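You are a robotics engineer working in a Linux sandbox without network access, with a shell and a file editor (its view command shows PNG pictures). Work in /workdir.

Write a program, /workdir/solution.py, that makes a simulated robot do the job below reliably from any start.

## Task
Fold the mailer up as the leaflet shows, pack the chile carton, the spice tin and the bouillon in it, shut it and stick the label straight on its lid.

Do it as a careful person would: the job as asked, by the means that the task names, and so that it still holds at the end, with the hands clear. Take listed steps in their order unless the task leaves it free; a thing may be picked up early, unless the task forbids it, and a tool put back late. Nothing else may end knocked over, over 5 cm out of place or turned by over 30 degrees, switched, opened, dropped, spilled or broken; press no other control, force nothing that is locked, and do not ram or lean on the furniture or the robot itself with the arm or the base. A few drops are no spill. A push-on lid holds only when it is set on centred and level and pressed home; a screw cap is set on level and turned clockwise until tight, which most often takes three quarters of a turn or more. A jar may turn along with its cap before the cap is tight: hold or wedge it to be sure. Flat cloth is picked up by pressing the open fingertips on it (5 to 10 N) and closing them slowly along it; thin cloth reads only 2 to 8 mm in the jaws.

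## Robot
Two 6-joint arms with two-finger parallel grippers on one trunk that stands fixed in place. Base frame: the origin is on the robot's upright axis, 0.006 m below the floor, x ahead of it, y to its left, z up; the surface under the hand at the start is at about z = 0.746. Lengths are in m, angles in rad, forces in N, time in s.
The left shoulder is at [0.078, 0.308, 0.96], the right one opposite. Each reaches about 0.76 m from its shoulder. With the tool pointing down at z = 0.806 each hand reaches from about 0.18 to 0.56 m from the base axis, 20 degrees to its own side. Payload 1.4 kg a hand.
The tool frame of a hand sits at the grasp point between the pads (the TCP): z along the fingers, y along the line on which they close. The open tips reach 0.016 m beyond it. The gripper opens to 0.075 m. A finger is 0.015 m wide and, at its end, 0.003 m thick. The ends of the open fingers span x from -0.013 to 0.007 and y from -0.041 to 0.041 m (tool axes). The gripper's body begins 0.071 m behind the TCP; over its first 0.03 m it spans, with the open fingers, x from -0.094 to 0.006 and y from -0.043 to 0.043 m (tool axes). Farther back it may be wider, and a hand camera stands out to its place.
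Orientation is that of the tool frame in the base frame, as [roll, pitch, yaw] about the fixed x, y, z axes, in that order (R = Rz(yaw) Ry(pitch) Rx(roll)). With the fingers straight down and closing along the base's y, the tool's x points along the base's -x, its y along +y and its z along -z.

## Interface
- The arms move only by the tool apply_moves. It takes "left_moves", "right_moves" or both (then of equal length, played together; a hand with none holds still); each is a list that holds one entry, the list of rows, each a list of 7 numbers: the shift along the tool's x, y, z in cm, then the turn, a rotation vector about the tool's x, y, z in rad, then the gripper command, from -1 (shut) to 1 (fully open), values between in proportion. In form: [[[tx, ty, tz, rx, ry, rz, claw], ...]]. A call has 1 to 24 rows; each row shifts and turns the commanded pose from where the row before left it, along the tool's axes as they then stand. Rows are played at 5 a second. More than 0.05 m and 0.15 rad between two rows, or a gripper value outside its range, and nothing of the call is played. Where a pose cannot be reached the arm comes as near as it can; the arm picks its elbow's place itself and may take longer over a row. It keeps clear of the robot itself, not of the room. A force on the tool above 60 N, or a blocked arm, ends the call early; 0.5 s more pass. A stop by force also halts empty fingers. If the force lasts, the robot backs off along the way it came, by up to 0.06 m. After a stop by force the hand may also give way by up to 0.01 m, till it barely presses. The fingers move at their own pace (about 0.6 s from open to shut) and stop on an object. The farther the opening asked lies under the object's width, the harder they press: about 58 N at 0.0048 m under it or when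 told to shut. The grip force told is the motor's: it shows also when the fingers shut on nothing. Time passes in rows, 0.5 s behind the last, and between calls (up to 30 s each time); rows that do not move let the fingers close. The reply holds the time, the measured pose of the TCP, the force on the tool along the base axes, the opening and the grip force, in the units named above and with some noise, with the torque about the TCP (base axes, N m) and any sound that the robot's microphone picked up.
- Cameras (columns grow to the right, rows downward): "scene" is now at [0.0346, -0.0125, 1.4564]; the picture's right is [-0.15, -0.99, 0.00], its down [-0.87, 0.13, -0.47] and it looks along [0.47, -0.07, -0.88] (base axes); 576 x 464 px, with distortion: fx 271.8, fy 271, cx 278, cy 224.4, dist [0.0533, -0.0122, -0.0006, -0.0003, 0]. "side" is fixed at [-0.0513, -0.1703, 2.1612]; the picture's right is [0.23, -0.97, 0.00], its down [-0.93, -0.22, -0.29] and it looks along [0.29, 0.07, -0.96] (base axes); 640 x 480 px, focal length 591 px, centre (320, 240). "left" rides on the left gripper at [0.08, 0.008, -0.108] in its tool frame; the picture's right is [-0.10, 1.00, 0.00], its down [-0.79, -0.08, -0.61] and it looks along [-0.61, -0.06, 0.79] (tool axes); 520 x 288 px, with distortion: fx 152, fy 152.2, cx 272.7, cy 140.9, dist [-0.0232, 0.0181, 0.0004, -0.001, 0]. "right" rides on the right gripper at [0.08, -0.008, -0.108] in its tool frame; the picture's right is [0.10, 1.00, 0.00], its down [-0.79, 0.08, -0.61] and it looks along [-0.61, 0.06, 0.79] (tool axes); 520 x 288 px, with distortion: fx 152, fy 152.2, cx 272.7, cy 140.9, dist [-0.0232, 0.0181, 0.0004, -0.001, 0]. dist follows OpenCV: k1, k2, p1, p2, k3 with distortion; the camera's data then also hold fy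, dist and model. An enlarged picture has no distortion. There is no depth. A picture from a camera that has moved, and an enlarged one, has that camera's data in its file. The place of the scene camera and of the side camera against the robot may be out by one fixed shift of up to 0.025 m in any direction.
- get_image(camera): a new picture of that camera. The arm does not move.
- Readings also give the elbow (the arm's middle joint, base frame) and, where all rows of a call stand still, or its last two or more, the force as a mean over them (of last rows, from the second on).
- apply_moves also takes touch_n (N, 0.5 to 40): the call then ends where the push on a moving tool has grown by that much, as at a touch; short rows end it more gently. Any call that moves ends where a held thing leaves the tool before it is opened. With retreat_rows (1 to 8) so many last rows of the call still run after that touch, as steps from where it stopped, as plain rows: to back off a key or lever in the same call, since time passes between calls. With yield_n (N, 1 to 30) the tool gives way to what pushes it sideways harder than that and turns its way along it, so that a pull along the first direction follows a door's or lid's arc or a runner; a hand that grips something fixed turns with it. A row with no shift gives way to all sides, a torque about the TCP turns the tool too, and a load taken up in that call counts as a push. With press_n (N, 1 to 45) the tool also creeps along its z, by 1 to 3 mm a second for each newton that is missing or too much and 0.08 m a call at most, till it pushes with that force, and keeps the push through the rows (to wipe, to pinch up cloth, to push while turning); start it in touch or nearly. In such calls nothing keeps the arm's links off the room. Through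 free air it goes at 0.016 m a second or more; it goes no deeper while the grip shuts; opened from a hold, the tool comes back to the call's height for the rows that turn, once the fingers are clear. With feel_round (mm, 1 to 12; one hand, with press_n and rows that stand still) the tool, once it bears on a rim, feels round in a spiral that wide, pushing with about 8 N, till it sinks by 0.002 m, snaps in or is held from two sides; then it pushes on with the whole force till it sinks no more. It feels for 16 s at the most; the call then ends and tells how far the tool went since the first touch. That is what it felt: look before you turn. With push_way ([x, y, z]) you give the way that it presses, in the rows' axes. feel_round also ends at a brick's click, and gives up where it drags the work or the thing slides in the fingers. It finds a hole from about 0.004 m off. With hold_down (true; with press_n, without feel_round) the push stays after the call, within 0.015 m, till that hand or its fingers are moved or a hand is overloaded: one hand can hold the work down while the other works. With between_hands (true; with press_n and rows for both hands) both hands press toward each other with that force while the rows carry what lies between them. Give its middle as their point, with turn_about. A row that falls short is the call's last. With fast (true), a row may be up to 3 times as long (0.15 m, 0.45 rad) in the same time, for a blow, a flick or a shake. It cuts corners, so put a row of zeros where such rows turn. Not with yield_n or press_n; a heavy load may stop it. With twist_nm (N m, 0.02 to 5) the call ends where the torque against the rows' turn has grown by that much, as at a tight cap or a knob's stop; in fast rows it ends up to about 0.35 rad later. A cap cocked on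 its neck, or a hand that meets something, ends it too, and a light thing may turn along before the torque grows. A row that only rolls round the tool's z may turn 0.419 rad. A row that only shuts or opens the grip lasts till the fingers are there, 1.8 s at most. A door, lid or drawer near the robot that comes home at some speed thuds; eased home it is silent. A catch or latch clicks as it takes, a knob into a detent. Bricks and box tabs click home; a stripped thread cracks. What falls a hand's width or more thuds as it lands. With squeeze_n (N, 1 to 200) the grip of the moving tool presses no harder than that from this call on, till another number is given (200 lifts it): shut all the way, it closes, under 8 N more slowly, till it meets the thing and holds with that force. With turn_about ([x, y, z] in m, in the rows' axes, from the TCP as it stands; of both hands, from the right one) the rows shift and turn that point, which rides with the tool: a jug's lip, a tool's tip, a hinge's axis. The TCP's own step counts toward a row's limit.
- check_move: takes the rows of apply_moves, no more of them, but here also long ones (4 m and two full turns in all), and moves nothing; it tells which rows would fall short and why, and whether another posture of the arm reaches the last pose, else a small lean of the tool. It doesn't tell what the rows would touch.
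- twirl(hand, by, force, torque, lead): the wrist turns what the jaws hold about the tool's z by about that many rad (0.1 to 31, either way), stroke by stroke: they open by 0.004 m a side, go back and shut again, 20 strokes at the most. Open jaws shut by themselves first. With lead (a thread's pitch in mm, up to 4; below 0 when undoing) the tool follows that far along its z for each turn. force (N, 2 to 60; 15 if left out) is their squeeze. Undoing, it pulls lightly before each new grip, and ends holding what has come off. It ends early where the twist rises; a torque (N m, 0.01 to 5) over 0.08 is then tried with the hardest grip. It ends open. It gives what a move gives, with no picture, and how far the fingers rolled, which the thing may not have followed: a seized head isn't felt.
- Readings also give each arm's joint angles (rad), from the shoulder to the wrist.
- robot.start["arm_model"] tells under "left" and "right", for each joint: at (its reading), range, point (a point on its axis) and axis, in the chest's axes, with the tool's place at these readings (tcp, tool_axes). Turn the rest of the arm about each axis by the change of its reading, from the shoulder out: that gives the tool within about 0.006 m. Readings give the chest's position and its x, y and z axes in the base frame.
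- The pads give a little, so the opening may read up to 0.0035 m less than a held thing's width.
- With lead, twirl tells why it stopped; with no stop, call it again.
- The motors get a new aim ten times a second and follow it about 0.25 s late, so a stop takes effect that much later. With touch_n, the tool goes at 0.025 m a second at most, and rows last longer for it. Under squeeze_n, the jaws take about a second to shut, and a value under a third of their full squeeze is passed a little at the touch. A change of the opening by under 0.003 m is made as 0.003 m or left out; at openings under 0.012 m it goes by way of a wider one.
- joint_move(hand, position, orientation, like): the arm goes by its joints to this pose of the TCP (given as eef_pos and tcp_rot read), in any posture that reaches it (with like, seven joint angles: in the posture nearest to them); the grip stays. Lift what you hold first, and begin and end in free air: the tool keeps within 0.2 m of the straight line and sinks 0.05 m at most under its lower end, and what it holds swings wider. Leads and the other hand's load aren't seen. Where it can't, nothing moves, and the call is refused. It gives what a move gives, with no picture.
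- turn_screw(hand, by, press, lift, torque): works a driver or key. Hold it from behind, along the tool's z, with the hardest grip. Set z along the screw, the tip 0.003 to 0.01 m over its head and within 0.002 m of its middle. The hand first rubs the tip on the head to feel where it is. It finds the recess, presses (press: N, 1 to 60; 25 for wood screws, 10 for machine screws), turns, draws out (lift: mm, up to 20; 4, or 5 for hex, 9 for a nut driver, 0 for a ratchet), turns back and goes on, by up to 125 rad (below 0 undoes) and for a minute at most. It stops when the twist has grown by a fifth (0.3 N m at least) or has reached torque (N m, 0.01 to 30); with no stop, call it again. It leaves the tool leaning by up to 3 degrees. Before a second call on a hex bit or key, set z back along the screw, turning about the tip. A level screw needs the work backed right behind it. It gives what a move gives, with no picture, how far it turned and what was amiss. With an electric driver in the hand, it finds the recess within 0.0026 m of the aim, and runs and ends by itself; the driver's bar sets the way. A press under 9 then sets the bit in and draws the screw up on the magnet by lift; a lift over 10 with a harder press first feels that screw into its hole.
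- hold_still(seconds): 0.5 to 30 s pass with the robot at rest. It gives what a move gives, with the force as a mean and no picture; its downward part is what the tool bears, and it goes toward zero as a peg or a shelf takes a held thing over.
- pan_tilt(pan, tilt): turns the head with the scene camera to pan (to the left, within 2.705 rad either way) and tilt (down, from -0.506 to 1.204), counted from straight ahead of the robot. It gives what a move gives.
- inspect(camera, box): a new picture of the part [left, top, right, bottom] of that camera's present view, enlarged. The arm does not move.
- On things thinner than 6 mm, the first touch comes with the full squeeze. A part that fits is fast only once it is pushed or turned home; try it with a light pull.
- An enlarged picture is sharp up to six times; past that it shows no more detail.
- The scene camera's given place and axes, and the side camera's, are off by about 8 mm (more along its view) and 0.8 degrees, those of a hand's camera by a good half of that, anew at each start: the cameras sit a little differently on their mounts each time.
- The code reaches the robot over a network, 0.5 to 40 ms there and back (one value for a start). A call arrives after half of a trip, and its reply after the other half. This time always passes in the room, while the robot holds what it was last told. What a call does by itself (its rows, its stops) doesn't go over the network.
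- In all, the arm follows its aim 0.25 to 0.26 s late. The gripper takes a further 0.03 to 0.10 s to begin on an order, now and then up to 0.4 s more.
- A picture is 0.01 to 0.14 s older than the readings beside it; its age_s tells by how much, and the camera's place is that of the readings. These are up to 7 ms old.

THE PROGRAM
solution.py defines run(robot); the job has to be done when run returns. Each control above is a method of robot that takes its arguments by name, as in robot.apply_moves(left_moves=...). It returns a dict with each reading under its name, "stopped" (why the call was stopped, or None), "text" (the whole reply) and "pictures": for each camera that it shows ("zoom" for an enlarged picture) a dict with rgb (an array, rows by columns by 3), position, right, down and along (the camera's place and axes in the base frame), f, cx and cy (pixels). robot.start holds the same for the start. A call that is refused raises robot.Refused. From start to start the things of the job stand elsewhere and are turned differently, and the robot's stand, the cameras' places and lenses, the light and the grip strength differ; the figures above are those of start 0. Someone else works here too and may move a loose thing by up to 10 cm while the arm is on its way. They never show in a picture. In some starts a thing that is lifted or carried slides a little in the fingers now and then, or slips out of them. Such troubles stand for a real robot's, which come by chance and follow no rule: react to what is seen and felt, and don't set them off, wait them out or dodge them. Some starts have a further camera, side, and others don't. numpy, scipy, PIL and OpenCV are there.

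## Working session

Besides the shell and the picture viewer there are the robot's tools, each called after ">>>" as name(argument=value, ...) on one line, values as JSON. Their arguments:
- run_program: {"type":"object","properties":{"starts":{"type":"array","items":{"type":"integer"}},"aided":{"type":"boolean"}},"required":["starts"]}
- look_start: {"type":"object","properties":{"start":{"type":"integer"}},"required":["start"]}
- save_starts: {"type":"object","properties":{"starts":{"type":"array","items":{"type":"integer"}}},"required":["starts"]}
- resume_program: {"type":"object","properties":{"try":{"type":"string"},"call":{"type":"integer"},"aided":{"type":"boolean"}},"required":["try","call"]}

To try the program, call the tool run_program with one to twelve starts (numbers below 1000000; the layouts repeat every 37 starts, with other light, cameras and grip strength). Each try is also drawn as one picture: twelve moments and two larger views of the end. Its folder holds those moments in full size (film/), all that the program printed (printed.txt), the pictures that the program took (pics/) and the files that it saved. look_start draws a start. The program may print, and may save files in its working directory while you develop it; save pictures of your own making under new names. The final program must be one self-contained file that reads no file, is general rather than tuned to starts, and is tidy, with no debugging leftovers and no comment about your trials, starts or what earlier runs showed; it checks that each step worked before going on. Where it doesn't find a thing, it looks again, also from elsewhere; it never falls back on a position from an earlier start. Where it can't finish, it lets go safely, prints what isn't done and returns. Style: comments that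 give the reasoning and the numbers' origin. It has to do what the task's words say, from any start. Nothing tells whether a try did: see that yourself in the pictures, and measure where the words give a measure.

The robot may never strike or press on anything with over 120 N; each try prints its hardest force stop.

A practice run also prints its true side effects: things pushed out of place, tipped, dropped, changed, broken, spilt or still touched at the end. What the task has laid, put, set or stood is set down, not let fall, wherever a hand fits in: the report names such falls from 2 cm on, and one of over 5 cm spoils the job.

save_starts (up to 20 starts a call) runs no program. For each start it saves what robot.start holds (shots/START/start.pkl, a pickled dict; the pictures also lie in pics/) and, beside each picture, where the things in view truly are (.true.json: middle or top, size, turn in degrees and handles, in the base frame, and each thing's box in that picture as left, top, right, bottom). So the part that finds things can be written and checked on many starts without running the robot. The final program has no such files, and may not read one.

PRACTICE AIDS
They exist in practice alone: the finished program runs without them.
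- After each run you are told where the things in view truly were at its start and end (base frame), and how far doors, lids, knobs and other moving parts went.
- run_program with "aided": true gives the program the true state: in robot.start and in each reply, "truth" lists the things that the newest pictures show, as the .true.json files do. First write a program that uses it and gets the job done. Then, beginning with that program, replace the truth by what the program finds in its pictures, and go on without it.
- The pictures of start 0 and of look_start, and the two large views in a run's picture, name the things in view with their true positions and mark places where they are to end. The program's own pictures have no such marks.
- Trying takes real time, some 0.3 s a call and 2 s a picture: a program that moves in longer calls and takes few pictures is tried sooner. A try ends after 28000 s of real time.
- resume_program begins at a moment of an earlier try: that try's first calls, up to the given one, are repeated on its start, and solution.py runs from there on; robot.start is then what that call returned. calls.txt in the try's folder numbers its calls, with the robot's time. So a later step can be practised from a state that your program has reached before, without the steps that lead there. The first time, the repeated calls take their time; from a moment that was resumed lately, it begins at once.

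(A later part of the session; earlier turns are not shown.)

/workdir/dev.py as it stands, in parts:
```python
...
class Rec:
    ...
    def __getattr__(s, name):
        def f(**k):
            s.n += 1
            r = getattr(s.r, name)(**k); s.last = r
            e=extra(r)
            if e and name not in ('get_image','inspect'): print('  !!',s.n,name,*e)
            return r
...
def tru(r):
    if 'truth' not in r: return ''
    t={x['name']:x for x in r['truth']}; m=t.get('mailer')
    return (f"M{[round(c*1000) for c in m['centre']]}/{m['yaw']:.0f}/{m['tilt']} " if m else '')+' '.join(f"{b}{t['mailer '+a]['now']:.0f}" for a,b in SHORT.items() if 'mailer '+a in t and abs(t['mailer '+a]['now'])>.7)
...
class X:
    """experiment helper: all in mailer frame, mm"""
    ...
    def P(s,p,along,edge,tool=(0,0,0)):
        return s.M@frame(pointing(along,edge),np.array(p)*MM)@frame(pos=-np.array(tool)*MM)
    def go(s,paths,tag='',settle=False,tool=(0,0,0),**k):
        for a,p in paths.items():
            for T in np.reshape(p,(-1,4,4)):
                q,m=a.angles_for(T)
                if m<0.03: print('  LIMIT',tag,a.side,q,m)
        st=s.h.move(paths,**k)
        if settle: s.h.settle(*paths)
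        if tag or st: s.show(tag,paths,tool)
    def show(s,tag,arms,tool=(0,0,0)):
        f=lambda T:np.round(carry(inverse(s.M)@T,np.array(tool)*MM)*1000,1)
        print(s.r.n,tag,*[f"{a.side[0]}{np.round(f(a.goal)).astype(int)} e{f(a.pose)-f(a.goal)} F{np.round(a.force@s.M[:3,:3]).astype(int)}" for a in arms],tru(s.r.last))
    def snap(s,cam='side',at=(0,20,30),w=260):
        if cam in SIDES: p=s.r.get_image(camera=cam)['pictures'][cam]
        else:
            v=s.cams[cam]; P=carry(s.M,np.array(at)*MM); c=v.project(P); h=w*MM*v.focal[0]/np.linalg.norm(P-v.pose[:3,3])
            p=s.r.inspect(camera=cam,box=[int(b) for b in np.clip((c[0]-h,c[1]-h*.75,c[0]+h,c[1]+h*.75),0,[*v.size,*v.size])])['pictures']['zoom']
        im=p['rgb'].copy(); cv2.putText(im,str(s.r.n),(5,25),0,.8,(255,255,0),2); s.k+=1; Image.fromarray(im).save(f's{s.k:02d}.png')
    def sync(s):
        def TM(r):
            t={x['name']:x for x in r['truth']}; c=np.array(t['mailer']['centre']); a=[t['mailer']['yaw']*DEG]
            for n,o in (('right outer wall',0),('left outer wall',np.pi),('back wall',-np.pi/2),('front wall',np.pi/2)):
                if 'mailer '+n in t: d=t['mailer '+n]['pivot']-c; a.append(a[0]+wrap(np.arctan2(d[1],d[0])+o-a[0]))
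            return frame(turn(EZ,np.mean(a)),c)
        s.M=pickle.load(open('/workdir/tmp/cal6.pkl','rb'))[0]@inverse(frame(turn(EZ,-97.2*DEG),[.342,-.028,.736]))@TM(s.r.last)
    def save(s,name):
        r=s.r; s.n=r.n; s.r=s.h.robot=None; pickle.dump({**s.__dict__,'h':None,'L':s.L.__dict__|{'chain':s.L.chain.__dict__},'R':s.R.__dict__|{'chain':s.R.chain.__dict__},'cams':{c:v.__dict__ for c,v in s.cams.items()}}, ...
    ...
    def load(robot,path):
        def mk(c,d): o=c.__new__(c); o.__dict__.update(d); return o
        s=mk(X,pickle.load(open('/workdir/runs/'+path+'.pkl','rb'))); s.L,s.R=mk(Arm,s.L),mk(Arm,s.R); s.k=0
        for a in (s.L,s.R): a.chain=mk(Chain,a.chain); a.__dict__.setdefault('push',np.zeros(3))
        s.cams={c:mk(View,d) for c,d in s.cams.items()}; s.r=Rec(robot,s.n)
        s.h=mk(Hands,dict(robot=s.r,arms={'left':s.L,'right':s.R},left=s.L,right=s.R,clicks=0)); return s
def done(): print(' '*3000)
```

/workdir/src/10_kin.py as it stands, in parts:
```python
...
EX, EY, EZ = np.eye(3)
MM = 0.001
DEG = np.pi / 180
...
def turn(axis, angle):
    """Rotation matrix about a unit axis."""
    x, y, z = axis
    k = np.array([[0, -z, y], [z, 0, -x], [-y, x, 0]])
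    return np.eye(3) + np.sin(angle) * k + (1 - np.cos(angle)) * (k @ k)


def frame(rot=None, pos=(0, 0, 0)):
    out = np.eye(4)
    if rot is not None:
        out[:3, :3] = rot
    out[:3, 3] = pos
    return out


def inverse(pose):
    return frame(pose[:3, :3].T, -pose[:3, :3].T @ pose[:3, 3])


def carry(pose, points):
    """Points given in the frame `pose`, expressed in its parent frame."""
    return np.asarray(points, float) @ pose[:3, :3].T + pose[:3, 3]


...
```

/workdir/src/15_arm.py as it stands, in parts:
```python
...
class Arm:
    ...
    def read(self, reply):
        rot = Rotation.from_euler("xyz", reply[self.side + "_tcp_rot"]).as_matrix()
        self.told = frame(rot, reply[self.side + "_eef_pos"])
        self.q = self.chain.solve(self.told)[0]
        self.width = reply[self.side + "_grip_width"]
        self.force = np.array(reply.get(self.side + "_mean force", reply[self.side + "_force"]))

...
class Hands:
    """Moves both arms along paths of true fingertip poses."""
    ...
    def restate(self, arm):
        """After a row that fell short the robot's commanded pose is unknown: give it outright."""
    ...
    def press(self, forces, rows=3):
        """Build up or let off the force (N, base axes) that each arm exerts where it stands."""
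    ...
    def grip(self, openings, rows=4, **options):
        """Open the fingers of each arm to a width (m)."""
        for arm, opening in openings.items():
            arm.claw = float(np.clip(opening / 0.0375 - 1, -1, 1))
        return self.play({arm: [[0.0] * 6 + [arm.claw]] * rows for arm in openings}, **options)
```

```bash
cd /workdir
cat > exp/e5.py <<'E'
def run(robot):
    x=X.load(robot,'009_start6/placed'); L,R,P=x.L,x.R,x.P; x.sync()
    hl=lambda p:P(p,(.15,0,-1),(0,-1,0),(0,-9,0))
    hr=lambda p:P(p,(-.15,0,-1),(0,-1,0),(0,9,0))
    hl=lambda p:P(p,(.3,0,-1),(0,-1,0),(0,16,0))
    hr=lambda p:P(p,(-.3,0,-1),(0,-1,0),(0,-16,0))
    L.claw=R.claw=30/37.5-1
    def sh(t): x.show(t,[L],(0,16,0)); x.show(t,[R],(0,-16,0))
    x.go({L:hl((-104,-35,14)),R:hr((104,-35,14))})
    x.go({L:hl((-104,-35,-2)),R:hr((104,-35,-2))},pace=.005); sh('down')
    for xx in (98,92,86):
        x.go({L:hl((-xx,-35,-3)),R:hr((xx,-35,-3))},pace=.002); sh('slot')
    x.go({L:hl((-95,-35,-3)),R:hr((95,-35,-3))},pace=.004)
    x.M=frame(turn(EZ,-np.pi/2),[.415,0,x.M[2,3]])
    x.go({L:hl((-95,-25,-3)),R:hr((95,-25,-3))},pace=.005); sh('drag')
    x.go({L:hl((-95,-25,30)),R:hr((95,-25,30))},pace=.008); x.sync()
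    L.claw=R.claw=-1
    if x.M[0,3]<.4:
        hl=lambda p:P(p,(.2,0,-1),(-1,-.3,0))
        hr=lambda p:P(p,(-.2,0,-1),(1,-.3,0))
        x.go({L:hl((-105,-142,15)),R:hr((105,-142,15))})
        x.go({L:hl((-105,-142,-2)),R:hr((105,-142,-2))},'down',pace=.005)
        x.M=frame(turn(EZ,-np.pi/2),[.415,0,x.M[2,3]])
        x.go({L:hl((-105,-130,-2)),R:hr((105,-130,-2))},'push',pace=.005)
        x.go({L:hl((-105,-140,-2)),R:hr((105,-140,-2))},pace=.005)
        x.go({L:hl((-105,-140,30)),R:hr((105,-140,30))}); x.sync()
    x.save('placed')
    f=lambda p,tilt=17:P(p,(-.25,np.sin(tilt*DEG),-np.cos(tilt*DEG)),(1,0,0),(5,0,0)); t=(5,0,0)
    x.go({L:hl((-70,40,20)),R:f((60,-137,30))},by_joints=True)
    x.go({L:hl((-70,40,1))},pace=.008); x.h.press({L:-8*EZ}); x.show('hold',[L])
    x.go({R:f((60,-137,8))},'low',tool=t)
    x.go({R:f((60,-137,-4))},'table',pace=.004,tool=t)
    z=carry(inverse(x.M)@R.pose,np.array(t)*MM)[2]*1000
    x.go({R:f((60,-121,z-1.5))},'push',pace=.003,tool=t)
    arc=lambda a,r=56:(60,-66.5-r*np.cos(a*DEG),r*np.sin(a*DEG))
    x.go({R:[f(arc(a)) for a in (10,20,30)]},'a30',pace=.004,tool=t)
    x.go({R:f(arc(45))},'a45',pace=.004,tool=t)
    if ' F' not in tru(x.r.last): return done()
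    for y,z in ((-95,40),(-68,40),(-45,40),(-25,35),(-20,15),(-20,0)):
        x.go({R:[f((60,y,max(z,35))),f((60,y,z))]},'fold',pace=.012,tool=t)
        x.go({R:[f((60,y,40)),f((60,-140,40))]},'free',pace=.02,tool=t)
        print('   later',tru(x.r.hold_still(seconds=3)))
        x.go({R:[f((60,-140,10)),f((60,-115,10)),f((60,-115,25))]})
    print('   later',tru(x.r.hold_still(seconds=20)))
    x.snap('side'); x.snap('scene')
    x.save('front')
    done()
E
./mk exp/e5.py
```

```text
(no output)
```

>>> resume_program(try="009_start6", call=35, aided=true)

```text
start 6: the program ran to its end; ended at 88 s after 21 calls; force stops 0; side effects: kit box is still touched; picture: runs/010_start6/film.png
truly, at the start (base frame, m): mailer middle [0.342, -0.028, 0.736], turned -97.0 degrees; chile carton middle [0.58, 0.225, 0.744], turned 132.0 degrees; mailer inside top [0.346, -0.029, 0.738], turned -97.0 degrees; spice tin middle [0.355, 0.407, 0.743], turned 123.0 degrees; bouillon middle [0.559, -0.257, 0.743], turned -155.0 degrees; label middle [0.518, -0.376, 0.81], turned -121.0 degrees; label feeder middle [0.547, -0.393, 0.772], turned -121.0 degrees; mailer right inner wall middle [0.317, -0.231, 0.736], turned to 0.0 degrees (shut 90.0, open 0.0); mailer right wall top middle [0.321, -0.197, 0.736], turned to 0.0 degrees (shut 90.0, open 0.0); mailer left inner wall middle [0.368, 0.174, 0.736], turned to 0.0 degrees (shut 90.0, open 0.0); mailer right outer wall middle [0.325, -0.162, 0.736], turned to 0.0 degrees (shut 90.0, open 0.0); mailer right back ear middle [0.422, -0.169, 0.736], turned to 0.0 degrees (shut 90.0, open 0.0); mailer left wall top middle [0.363, 0.14, 0.736], turned to 0.0 degrees (shut 90.0, open 0.0); mailer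 right front ear middle [0.23, -0.145, 0.736], turned to -0.0 degrees (shut 90.0, open 0.0)
truly, at the end (base frame, m): mailer middle [0.413, 0.001, 0.736], turned -93.0 degrees; chile carton middle [0.58, 0.225, 0.744], turned 132.0 degrees; mailer inside top [0.417, 0.0, 0.738], turned -93.0 degrees; spice tin middle [0.355, 0.407, 0.743], turned 123.0 degrees; bouillon middle [0.559, -0.257, 0.743], turned -155.0 degrees; label middle [0.518, -0.376, 0.81], turned -121.0 degrees; mailer left outer wall middle [0.42, 0.136, 0.736], turned to 0.0 degrees (shut 90.0, open 0.0); mailer front wall middle [0.316, 0.006, 0.736], turned to 0.0 degrees (shut 90.0, open 0.0); mailer left back ear middle [0.516, 0.126, 0.736], turned to 0.0 degrees (shut 90.0, open 0.0); mailer right front ear middle [0.31, -0.124, 0.736], turned to 0.0 degrees (shut 90.0, open 0.0); mailer back wall middle [0.511, -0.004, 0.736], turned to 0.0 degrees (shut 90.0, open 0.0); mailer left wall top middle [0.422, 0.17, 0.736], turned to 0.0 degrees (shut 90.0, open 0.0); mailer left inner wall middle [0.424, 0.205, 0.736], turned to -0.0 degrees (shut 90.0, open 0.0); mailer left front ear middle [0.323, 0.135, 0.736], turned to 0.0 degrees (shut 90.0, open 0.0); mailer right outer wall middle [0.407, -0.134, 0.736], turned to -0.0 degrees (shut 90.0, open 0.0); mailer left lid wing middle [0.615, 0.106, 0.736], turned to 0.0 degrees (shut 90.0, open 0.0)
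truly, parts that move: mailer right inner wall turns from 90 (shut) to 0 (open) degrees: 0 at the start, 0 to 0 on the way, 0 at the end; mailer right wall top turns from 90 (shut) to 0 (open) degrees: 0 at the start, 0 to 0 on the way, 0 at the end; mailer left inner wall turns from 90 (shut) to 0 (open) degrees: 0 at the start, 0 to 0 on the way, -0 at the end; mailer right outer wall turns from 90 (shut) to 0 (open) degrees: 0 at the start, 0 to 0 on the way, -0 at the end; mailer right back ear turns from 90 (shut) to 0 (open) degrees: 0 at the start, 0 to 0 on the way, 0 at the end; mailer left wall top turns from 90 (shut) to 0 (open) degrees: 0 at the start, 0 to 0 on the way, 0 at the end; mailer right front ear turns from 90 (shut) to 0 (open) degrees: -0 at the start, -0 to -0 on the way, 0 at the end; mailer left outer wall turns from 90 (shut) to 0 (open) degrees: 0 at the start, 0 to 0 on the way, 0 at the end
```

```bash
cd /workdir; ./last; head -3 runs/009_start6/calls.txt; tail -2 runs/009_start6/calls.txt
```

```text
runs/010_start6
37 down l[-104 -35 -2] e[-1.4 -1.7 4.7] F[-1 -1 5] M[369, -10, 736]/-96/0 
37 down r[104 -35 -2] e[ 1.1 -2.6 4.5] F[2 0 6] M[369, -10, 736]/-96/0 
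38 slot l[-98 -35 -3] e[-5.7 -1.9 5.7] F[-3 -3 7] M[369, -10, 736]/-96/0 
38 slot r[ 98 -35 -3] e[ 5.9 -2. 5.7] F[ 5 -2 9] M[369, -10, 736]/-96/0 
39 slot l[-92 -35 -3] e[-11.5 -2.1 5.5] F[-4 -4 7] M[369, -10, 736]/-96/0 
39 slot r[ 92 -35 -3] e[11.4 -2.3 5.5] F[ 6 -1 11] M[369, -10, 736]/-96/0 
40 slot l[-86 -35 -3] e[-16.9 -2.3 5.7] F[-7 -2 8] M[369, -10, 736]/-96/0 
40 slot r[ 86 -35 -3] e[16.8 -2.3 5.7] F[ 7 -1 10] M[369, -10, 736]/-96/0 
42 drag l[-95 -25 -3] e[ -1.4 -24.3 6.2] F[-1 -6 4] M[379, -6, 736]/-96/0 
42 drag r[ 95 -25 -3] e[ 9.1 -35.9 6.5] F[ 3 -6 5] M[379, -6, 736]/-96/0 
45 down l[-105 -142 -2] e[-3.9 -2.1 2.4] F[-1 0 7] r[ 105 -142 -2] e[ 4.3 -1.3 2. ] F[ 1 -1 9] M[380, -5, 736]/-96/0 
46 push l[-105 -130 -2] e[ -8.4 -33.7 2. ] F[ 0 -7 6] r[ 105 -130 -2] e[ 4.8 -36.4 2.1] F[ 1 -5 7] M[389, -5, 736]/-94/0 
CHECKPOINT placed 48
51 hold l[-70 40 1] e[-1. -2. 0.4] F[-1 -1 14] M[413, 1, 736]/-93/0 
52 low r[ 60 -137 8] e[ 7.4 -3.4 -3.3] F[0 0 2] M[413, 1, 736]/-93/0 
53 table r[ 60 -137 -4] e[ 4.3 -1.1 3.8] F[ 1 -3 10] M[413, 1, 736]/-93/0 
54 push r[ 60 -121 -2] e[ 4. -15.6 1.5] F[ 3 -7 11] M[413, 1, 736]/-93/0 
55 a30 r[ 60 -115 28] e[-1.5 -3.2 -1.5] F[ 0 -1 -2] M[413, 1, 736]/-93/0 
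56 a45 r[ 60 -106 40] e[-0.2 -2.2 -1. ] F[-1 -1 -2] M[413, 1, 736]/-93/0 
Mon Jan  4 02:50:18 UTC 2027
1 5.0 s apply_moves
2 6.5 s apply_moves
3 7.4 s apply_moves
44 59.8 s apply_moves
45 61.5 s apply_moves
```

```bash
cd /workdir
python3 - <<'E'
s=open('dev.py').read()
s=s.replace("""            s.n += 1
            r = getattr(s.r, name)(**k); s.last = r
""","""            try: r = getattr(s.r, name)(**k)
            except s.Refused as e: print('  !! refused',s.n,name,e); raise
            if name=='check_move': return r
            s.n += 1; s.last = r
""")
open('dev.py','w').write(s)
E
cat > exp/e6.py <<'E'
def run(robot):
    x=X.load(robot,'010_start6/placed'); L,R,P=x.L,x.R,x.P; x.sync()
    f=lambda p,tilt=15:P(p,(-.25,np.sin(tilt*DEG),-np.cos(tilt*DEG)),(1,0,0),(-5,0,0)); t=(-5,0,0)
    hl=lambda p:P(p,(.2,0,-1),(-1,-.3,0))
    x.go({L:hl((-70,40,20)),R:f((60,-100,70))},by_joints=True)
    x.h.restate(R); L.trim*=0
    x.go({R:f((60,-137,30))},'chk',tool=t)
    x.save('placed')
    x.go({L:hl((-70,40,1))},pace=.008); x.h.press({L:-10*EZ}); x.show('hold',[L])
    x.go({R:f((60,-136,8))},'low',tool=t)
    x.go({R:f((60,-136,-3))},'table',pace=.004,tool=t)
    z=carry(inverse(x.M)@R.pose,np.array(t)*MM)[2]*1000
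    x.go({R:f((60,-132,z))},pace=.003,tool=t)
    W=x.M[:3,:3]
    x.h.press({R:W@(0,3,-1)},rows=5); x.show('push',[R],t)
    x.h.press({R:W@(0,3,0)},rows=3); x.show('push',[R],t)
    x.h.press({R:W@(0,3,1)},rows=3); x.show('push',[R],t)
    arc=lambda a,r=65:(60,-66.5-r*np.cos(a*DEG),r*np.sin(a*DEG))
    x.go({R:[f(arc(a)) for a in (10,)]},'a10',pace=.004,tool=t)
    x.go({R:[f(arc(a)) for a in (20,30)]},'a30',pace=.004,tool=t)
    x.h.press({R:W@(0,0,0)},rows=3); x.show('off',[R],t)
    if ' F' not in tru(x.r.last): return done()
    for y,z in ((-95,35),(-68,40),(-45,40),(-25,35),(-20,15),(-20,0)):
        x.go({R:[f((60,y,max(z,35))),f((60,y,z))]},'fold',pace=.012,tool=t)
        x.go({R:[f((60,y,40)),f((60,-140,40))]},'free',pace=.02,tool=t)
        print('   later',tru(x.r.hold_still(seconds=3)))
        x.go({R:[f((60,-140,8)),f((60,-115,8)),f((60,-115,25))]})
    print('   later',tru(x.r.hold_still(seconds=20)))
    x.save('front')
    done()
E
./mk exp/e6.py
```

```text
(no output)
```

>>> resume_program(try="010_start6", call=48, aided=true)

```text
start 6: the program ran to its end; ended at 93 s after 14 calls; force stops 0; side effects: kit box is still touched; picture: runs/011_start6/film.png
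truly, at the start (base frame, m): mailer middle [0.342, -0.028, 0.736], turned -97.0 degrees; chile carton middle [0.58, 0.225, 0.744], turned 132.0 degrees; mailer inside top [0.346, -0.029, 0.738], turned -97.0 degrees; spice tin middle [0.355, 0.407, 0.743], turned 123.0 degrees; bouillon middle [0.559, -0.257, 0.743], turned -155.0 degrees; label middle [0.518, -0.376, 0.81], turned -121.0 degrees; label feeder middle [0.547, -0.393, 0.772], turned -121.0 degrees; mailer right inner wall middle [0.317, -0.231, 0.736], turned to 0.0 degrees (shut 90.0, open 0.0); mailer right wall top middle [0.321, -0.197, 0.736], turned to 0.0 degrees (shut 90.0, open 0.0); mailer left inner wall middle [0.368, 0.174, 0.736], turned to 0.0 degrees (shut 90.0, open 0.0); mailer right outer wall middle [0.325, -0.162, 0.736], turned to 0.0 degrees (shut 90.0, open 0.0); mailer right back ear middle [0.422, -0.169, 0.736], turned to 0.0 degrees (shut 90.0, open 0.0); mailer left wall top middle [0.363, 0.14, 0.736], turned to 0.0 degrees (shut 90.0, open 0.0); mailer right front ear middle [0.23, -0.145, 0.736], turned to -0.0 degrees (shut 90.0, open 0.0)
truly, at the end (base frame, m): mailer middle [0.413, 0.001, 0.736], turned -93.0 degrees; chile carton middle [0.58, 0.225, 0.744], turned 132.0 degrees; mailer inside top [0.417, 0.0, 0.738], turned -93.0 degrees; spice tin middle [0.355, 0.407, 0.743], turned 123.0 degrees; bouillon middle [0.559, -0.257, 0.743], turned -155.0 degrees; label middle [0.518, -0.376, 0.81], turned -121.0 degrees; mailer left outer wall middle [0.42, 0.136, 0.736], turned to 0.0 degrees (shut 90.0, open 0.0); mailer left back ear middle [0.516, 0.126, 0.736], turned to 0.0 degrees (shut 90.0, open 0.0); mailer front wall middle [0.316, 0.006, 0.736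], turned to -0.0 degrees (shut 90.0, open 0.0); mailer right front ear middle [0.31, -0.124, 0.736], turned to 0.0 degrees (shut 90.0, open 0.0); mailer back wall middle [0.511, -0.004, 0.736], turned to 0.0 degrees (shut 90.0, open 0.0); mailer left wall top middle [0.422, 0.17, 0.736], turned to 0.0 degrees (shut 90.0, open 0.0); mailer left inner wall middle [0.424, 0.205, 0.736], turned to -0.0 degrees (shut 90.0, open 0.0); mailer left front ear middle [0.323, 0.135, 0.736], turned to 0.0 degrees (shut 90.0, open 0.0); mailer right outer wall middle [0.407, -0.134, 0.736], turned to -0.0 degrees (shut 90.0, open 0.0); mailer left lid wing middle [0.615, 0.106, 0.736], turned to 0.0 degrees (shut 90.0, open 0.0)
truly, parts that move: mailer right inner wall turns from 90 (shut) to 0 (open) degrees: 0 at the start, 0 to 0 on the way, 0 at the end; mailer right wall top turns from 90 (shut) to 0 (open) degrees: 0 at the start, 0 to 0 on the way, 0 at the end; mailer left inner wall turns from 90 (shut) to 0 (open) degrees: 0 at the start, 0 to 0 on the way, -0 at the end; mailer right outer wall turns from 90 (shut) to 0 (open) degrees: 0 at the start, 0 to 0 on the way, -0 at the end; mailer right back ear turns from 90 (shut) to 0 (open) degrees: 0 at the start, 0 to 0 on the way, 0 at the end; mailer left wall top turns from 90 (shut) to 0 (open) degrees: 0 at the start, 0 to 0 on the way, 0 at the end; mailer right front ear turns from 90 (shut) to 0 (open) degrees: -0 at the start, -0 to -0 on the way, 0 at the end; mailer left outer wall turns from 90 (shut) to 0 (open) degrees: 0 at the start, 0 to 0 on the way, 0 at the end
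```

```bash
cd /workdir; ./last
```

```text
runs/011_start6
51 chk r[ 60 -137 30] e[ 6.1 -4.1 -3.6] F[1 0 1] M[413, 1, 736]/-93/0 
CHECKPOINT placed 51
53 hold l[-70 40 1] e[-0.7 -2.7 0.3] F[ 2 -1 16] M[413, 1, 736]/-93/0 
54 low r[ 60 -136 8] e[ 4.2 -3.6 -3.1] F[-1 0 2] M[413, 1, 736]/-93/0 
55 table r[ 60 -136 -3] e[ 2. -1.9 4.8] F[ 2 -4 12] M[413, 1, 736]/-93/0 
57 push r[ 60 -132 2] e[0.7 1.9 2.7] F[ 0 -4 0] M[413, 1, 736]/-93/0 
58 push r[ 60 -132 2] e[-2.5 8.7 5.9] F[-1 -1 -1] M[413, 1, 736]/-93/0 
59 push r[ 60 -132 2] e[-4.1 11.8 7.4] F[ 0 0 -3] M[413, 1, 736]/-93/0 
60 a10 r[ 60 -130 11] e[-8.7 14.5 9.9] F[ 0 -1 -2] M[413, 1, 736]/-93/0 
61 a30 r[ 60 -123 32] e[-7.8 16.2 10.2] F[ 0 0 -3] M[413, 1, 736]/-93/0 
62 off r[ 60 -123 32] e[-5.4 7. 7.2] F[ 0 1 -2] M[413, 1, 736]/-93/0 
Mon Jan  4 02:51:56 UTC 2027
```

```bash
cd /workdir && ls && wc -l src/*.py dev.py && ls exp runs | head -80
```

```text
dev.py
exp
last
mk
pics
runs
shots
solution.py
src
start0
tmp
  124 src/10_kin.py
  203 src/15_arm.py
   45 src/20_see.py
  112 src/25_blank.py
   69 dev.py
  553 total
exp:
cal0.py
e1.py
e2.py
e3.py
e4.py
e5.py
e6.py

runs:
003_start0
004_start6
005_start6
006_start6
007_start6
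008_start6
009_start6
010_start6
011_start6
```

```bash
cd /workdir && cat src/10_kin.py src/15_arm.py
```

```text
import cv2
import numpy as np
from scipy.optimize import least_squares
from scipy.spatial.transform import Rotation

SIDES = ("left", "right")
EX, EY, EZ = np.eye(3)
MM = 0.001
DEG = np.pi / 180


class Trouble(Exception):
    """A step has failed and could not be put right."""


# ---------------------------------------------------------------- geometry

def unit(v):
    v = np.asarray(v, float)
    return v / np.linalg.norm(v)


def turn(axis, angle):
    """Rotation matrix about a unit axis."""
    x, y, z = axis
    k = np.array([[0, -z, y], [z, 0, -x], [-y, x, 0]])
    return np.eye(3) + np.sin(angle) * k + (1 - np.cos(angle)) * (k @ k)


def frame(rot=None, pos=(0, 0, 0)):
    out = np.eye(4)
    if rot is not None:
        out[:3, :3] = rot
    out[:3, 3] = pos
    return out


def inverse(pose):
    return frame(pose[:3, :3].T, -pose[:3, :3].T @ pose[:3, 3])


def carry(pose, points):
    """Points given in the frame `pose`, expressed in its parent frame."""
    return np.asarray(points, float) @ pose[:3, :3].T + pose[:3, 3]


def rotvec(rot):
    return cv2.Rodrigues(np.ascontiguousarray(rot))[0].ravel()


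def small_pose(v):
    """Pose from a shift (first three numbers) and a rotation vector."""
    return frame(cv2.Rodrigues(np.array(v[3:6], float))[0], v[:3])


def blend(a, b, t):
    spin = Rotation.from_matrix(a[:3, :3].T @ b[:3, :3]).as_rotvec()
    return frame(a[:3, :3] @ Rotation.from_rotvec(t * spin).as_matrix(), (1 - t) * a[:3, 3] + t * b[:3, 3])


def shifted(pose, shift):
    return frame(pose[:3, :3], pose[:3, 3] + shift)


def wrap(angle, period=2 * np.pi):
    return (angle + period / 2) % period - period / 2


# -------------------------------------------------------------- kinematics

class Chain:
    """One arm's six joints, built from robot.start["arm_model"]."""

    USED = [0, 1, 3, 4, 5, 6]       # the model's third joint is a dummy
    # In this posture the upper arm is upright and the rest points straight ahead.
    HOME = np.array([0, 0, np.pi / 2, 0, np.pi / 2, 0])

    def __init__(self, model, chest):
        self.limits = np.array(model["range"])[self.USED]
        self.zero = np.array(model["at"])[self.USED]
        self.points = np.array(model["point"])[self.USED] + chest
        self.axes = np.array([unit(model["axis"][i]) for i in self.USED])
        tool = Rotation.from_matrix(np.array(model["tool_axes"]).T).as_matrix()
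        self.tool = frame(tool, np.array(model["tcp"]) + chest)
        self.tool, self.points, self.axes = self.links(self.HOME)
        self.zero = self.HOME
        self.wrist = carry(inverse(self.tool), [self.points[4, 0], *self.points[5, 1:]])

    def links(self, q):
        """Tool pose, and a point and the axis of each joint."""
        rot, pos, points, axes = np.eye(3), np.zeros(3), [], []
        for point, axis, angle in zip(self.points, self.axes, q - self.zero):
            points.append(rot @ point + pos)
            axes.append(rot @ axis)
            rot = rot @ turn(axis, angle)
            pos = points[-1] - rot @ point
        return frame(rot, pos) @ self.tool, np.array(points), np.array(axes)

    def pose(self, q):
        return self.links(q)[0]

    def solve(self, pose):
        """Elbow-up joint angles for a pose, and the least margin (rad) to a limit; below 0 is out of reach."""
        base, shoulder, elbow, pitch, yaw = self.points[:5]
        wrist = carry(pose, self.wrist)
        heading = np.arctan2(wrist[1] - base[1], wrist[0] - base[0])
        rot = turn(EZ, -heading) @ pose[:3, :3]
        dip, swing = np.arctan2(-rot[2, 2], rot[0, 2]), np.arcsin(np.clip(rot[1, 2], -1, 1))
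        rest = turn(EZ, -swing) @ turn(EY, -dip) @ rot @ self.tool[:3, :3].T
        roll = np.arctan2(rest[2, 1], rest[1, 1])
        short = yaw[0] - pitch[0]
        out = np.hypot(*(wrist - base)[:2]) - (shoulder[0] - base[0]) - short * np.cos(dip)
        up = wrist[2] - shoulder[2] + short * np.sin(dip)
        upper, fore, span = elbow[2] - shoulder[2], np.linalg.norm(pitch - elbow), np.hypot(out, up)
        cosine = (span ** 2 - upper ** 2 - fore ** 2) / (2 * upper * fore)
        bend = np.arccos(np.clip(cosine, -1, 1))
        lean = np.arctan2(out, up) - np.arctan2(fore * np.sin(bend), upper + fore * np.cos(bend))
        crook = bend + np.arctan2(pitch[2] - elbow[2], pitch[0] - elbow[0])
        q = np.array([heading * self.axes[0, 2], lean, crook, dip - lean - crook + np.pi / 2,
                      np.pi / 2 + swing * self.axes[4, 2], roll * self.axes[5, 0]])
        margin = min(np.min(q - self.limits[:, 0]), np.min(self.limits[:, 1] - q), 4 * (0.97 - cosine))
        return q, margin


# Every hand pose below is that of the middle of the fingers' end, in the tool's axes.
TIP = frame(pos=(1 * MM, 0, 16 * MM))

# A moving joint trails its command by about this much (rad), which is its friction over its stiffness.
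FRICTION_LAG = np.array([4, 21, 12, 11, 13, 11]) * MM
STIFFNESS = np.array([55, 55, 60, 16, 12, 7])       # N m a rad, from the force readings when pressing on the table

# Expected size of each error of an arm: a shift and a turn of each of its six links (a joint's zero is the
# turn about its axis), joint zeros, play, sag per N m of gravity, and the shift and turn of the camera's mount.
ERROR_SIZES = np.concatenate([np.tile([0.0015] * 3 + [0.008] * 3, 6), [0.015, 0.015, 0.02, 0.04, 0.04, 0.04],
                              [0.003] * 6, [1e-6, 0.0015, 0.0015, 0.008, 0.008, 1e-6], [0.004] * 3 + [0.008] * 3])
MOUNT_ERROR = slice(54, 60)


class Arm:
    """What is known of one arm: its errors, its last reading and the command it holds."""

    def __init__(self, side, start):
        self.side = side
        self.sign = 1 if side == "right" else -1        # its side along the mailer's x
        self.chain = Chain(start["arm_model"][side], np.array(start["chest position"]))
        self.set_errors(np.zeros(len(ERROR_SIZES)))
        self.lag = FRICTION_LAG.copy()
        self.way = np.zeros(6)      # which way each joint was last driven, -1 to 1
        self.trim = np.zeros(6)     # what the readings asked to be added to the command
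        self.push = np.zeros(3)     # the force (N) that the fingertips are to exert
        self.claw = 1.0
        self.read(start)
        self.adopt()

    def read(self, reply):
        rot = Rotation.from_euler("xyz", reply[self.side + "_tcp_rot"]).as_matrix()
        self.told = frame(rot, reply[self.side + "_eef_pos"])
        self.q = self.chain.solve(self.told)[0]
        self.width = reply[self.side + "_grip_width"]
        self.force = np.array(reply.get(self.side + "_mean force", reply[self.side + "_force"]))

    def adopt(self):
        """Take the measured pose as the commanded one, as the robot does after a stop."""
        self.command, self.aim, self.goal = self.told, self.q, self.pose
        self.way, self.trim, self.push = np.zeros(6), np.zeros(6), np.zeros(3)

    def set_errors(self, errors):
        self.errors = errors
        self.bends = [frame(pos=point) @ small_pose(v) @ frame(pos=-point)
                      for point, v in zip(self.chain.points, errors[:36].reshape(6, 6))]

    def weight_torques(self, q):
        """Gravity's torque at each joint, from rough link masses (kg); the calibration scales it."""
        tool, points, axes = self.chain.links(q)
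        places = np.array([points[0], (points[1] + points[2]) / 2, (points[2] + points[3]) / 2, points[4],
                           carry(tool, self.chain.wrist), carry(tool, [-0.04, 0, -0.08])])
        masses = np.triu(np.tile([0, 1.4, 1.0, 0.45, 0.35, 0.7], (6, 1)))
        levers = masses @ places - masses.sum(1)[:, None] * points
        return 9.81 * (axes[:, 1] * levers[:, 0] - axes[:, 0] * levers[:, 1])

    def true_pose(self, q, way=0, torques=None):
        """Where the fingertips truly are at these joint readings."""
        zeros, play, sag = self.errors[36:54].reshape(3, 6)
        angles = q + zeros + play * way + sag * (self.weight_torques(q) if torques is None else torques)
        pose = np.eye(4)
        for bend, point, axis, angle in zip(self.bends, self.chain.points, self.chain.axes, angles - self.chain.zero):
            rot = turn(axis, angle)
            pose = pose @ bend @ frame(rot, point - rot @ point)
        return pose @ self.chain.tool @ TIP

    @property
    def pose(self):
        return self.true_pose(self.q, self.way)

    def angles_for(self, pose, way=0):
        """The joint readings at which the fingertips are truly at this pose, and their margin to the limits."""
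        nominal = pose @ inverse(TIP)
        for _ in range(3):
            q = self.chain.solve(nominal)[0]
            nominal = pose @ inverse(self.true_pose(q, way)) @ self.chain.pose(q)
        return self.chain.solve(nominal)

    def row_to(self, q):
        """The row that brings the joints to q: each is led by its friction lag the way it is going."""
        self.way = np.clip(self.way + (q - self.aim) / 0.002, -1, 1)
        self.aim = q
        tool, points, axes = self.chain.links(q)
        torques = np.cross(axes, (tool @ TIP)[:3, 3] - points) @ self.push
        lead = self.lag * self.way + self.trim + torques / STIFFNESS
        pose = self.chain.pose(np.clip(q + lead, *(self.chain.limits + (0.02, -0.02)).T))
        step, self.command = inverse(self.command) @ pose, pose
        spin = Rotation.from_matrix(step[:3, :3]).as_rotvec()
        return [*map(float, 100 * step[:3, 3]), *map(float, spin), float(self.claw)]


def halves(row):
    """Two rows that together make this one."""
    shift, spin = np.array(row[:3]) / 2, np.array(row[3:6]) / 2
    later = Rotation.from_rotvec(-spin).apply(shift)
    return [[*map(float, part), *map(float, spin), row[6]] for part in (shift, later)]


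def pointing(along, edge):
    """Tool axes with the fingers pointing along one direction and their straight edge (camera side) toward another."""
    z = unit(along)
    x = unit(edge - z * (z @ edge))
    return np.column_stack([x, np.cross(z, x), z])


class Hands:
    """Moves both arms along paths of true fingertip poses."""

    def __init__(self, robot):
        self.robot = robot
        self.arms = {side: Arm(side, robot.start) for side in SIDES}
        self.left, self.right = self.arms["left"], self.arms["right"]
        self.clicks = 0

    def play(self, rows, **options):
        reply = self.robot.apply_moves(**{arm.side + "_moves": [r] for arm, r in rows.items()}, **options)
        self.clicks += "click" in reply["text"]
        for arm in self.arms.values():
            arm.read(reply)
        if reply["stopped"]:
            for arm in rows:
                arm.adopt()
        short = [arm for arm in rows if arm.side + " hand out of reach" in reply["text"]]
        for arm in short:
            self.restate(arm)
        return reply["stopped"] or ("out of reach" if short else None)

    def restate(self, arm):
        """After a row that fell short the robot's commanded pose is unknown: give it outright."""
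        angles = Rotation.from_matrix(arm.told[:3, :3]).as_euler("xyz")
        arm.adopt()
        try:
            arm.read(self.robot.joint_move(hand=arm.side, position=arm.told[:3, 3].tolist(), orientation=angles.tolist()))
        except self.robot.Refused:
            pass

    def press(self, forces, rows=3):
        """Build up or let off the force (N, base axes) that each arm exerts where it stands."""
        before = {arm: arm.push for arm in forces}
        steps = {arm: [] for arm in forces}
        for t in np.arange(1, rows + 1) / rows:
            for arm, force in forces.items():
                arm.push = (1 - t) * before[arm] + t * np.asarray(force)
                steps[arm].append(arm.row_to(arm.aim))
        return self.play_all(steps)

    def move(self, paths, pace=0.025, by_joints=False, rest=0, **options):
        """Take each arm through its poses (equally many for each), at up to `pace` m a row; tell why it stopped."""
        paths = {arm: np.reshape(path, (-1, 4, 4)) for arm, path in paths.items()}
        rows = {arm: [] for arm in paths}
        for poses in zip(*paths.values()):
            legs = [(arm, arm.goal, pose, arm.aim, arm.angles_for(pose, arm.way)[0]) for arm, pose in zip(paths, poses)]
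            count = 1
            for _, a, b, qa, qb in legs:
                # A row may turn 0.15 rad; 0.09 leaves room for the friction leads changing sides.
                spin = np.linalg.norm(rotvec(a[:3, :3].T @ b[:3, :3]))
                count = max(count, np.linalg.norm(b[:3, 3] - a[:3, 3]) / pace, spin / 0.09, np.abs(qb - qa).max() / 0.09)
            count = int(np.ceil(count))
            for arm, a, b, qa, qb in legs:
                for t in np.arange(1, count + 1) / count:
                    q = qa + t * (qb - qa) if by_joints else arm.angles_for(blend(a, b, t), arm.way)[0]
                    rows[arm].append(arm.row_to(q))
                arm.goal = b
        for arm in rows:
            rows[arm] += [[0.0] * 6 + [float(arm.claw)]] * rest
        return self.play_all(rows, **options)

    def play_all(self, rows, **options):
        """Play any number of rows, halving those that are too long for one."""
        steps, todo = [], list(zip(*rows.values()))
        while todo:
            step = todo.pop(0)
            if all(np.linalg.norm(row[:3]) < 4.9 and np.linalg.norm(row[3:6]) < 0.148 for row in step):
                steps.append(step)
            else:
                todo[:0] = zip(*map(halves, step))
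        for first in range(0, len(steps), 24):
            stopped = self.play(dict(zip(rows, map(list, zip(*steps[first:first + 24])))), **options)
            if stopped:
                return stopped
        return None

    def settle(self, *arms, within=0.8 * MM, tries=3):
        """In free air: correct the command by the readings until the fingertips are where they should be."""
        for _ in range(tries):
            off = [arm for arm in arms if np.linalg.norm(arm.pose[:3, 3] - arm.goal[:3, 3]) > within]
            if not off:
                return
            for arm in off:
                error = arm.aim - arm.q
                moves = np.abs(error) > 0.0012
                onward = moves & (error * arm.way > 0)
                arm.trim = np.clip(np.where(onward, arm.trim + error, np.where(moves, 0, arm.trim)), -0.03, 0.03)
                arm.way = np.where(moves & ~onward, np.sign(error), arm.way)
            self.play_all({arm: [arm.row_to(arm.aim), arm.row_to(arm.aim)] for arm in off})

    def grip(self, openings, rows=4, **options):
        """Open the fingers of each arm to a width (m)."""
        for arm, opening in openings.items():
            arm.claw = float(np.clip(opening / 0.0375 - 1, -1, 1))
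        return self.play({arm: [[0.0] * 6 + [arm.claw]] * rows for arm in openings}, **options)
```

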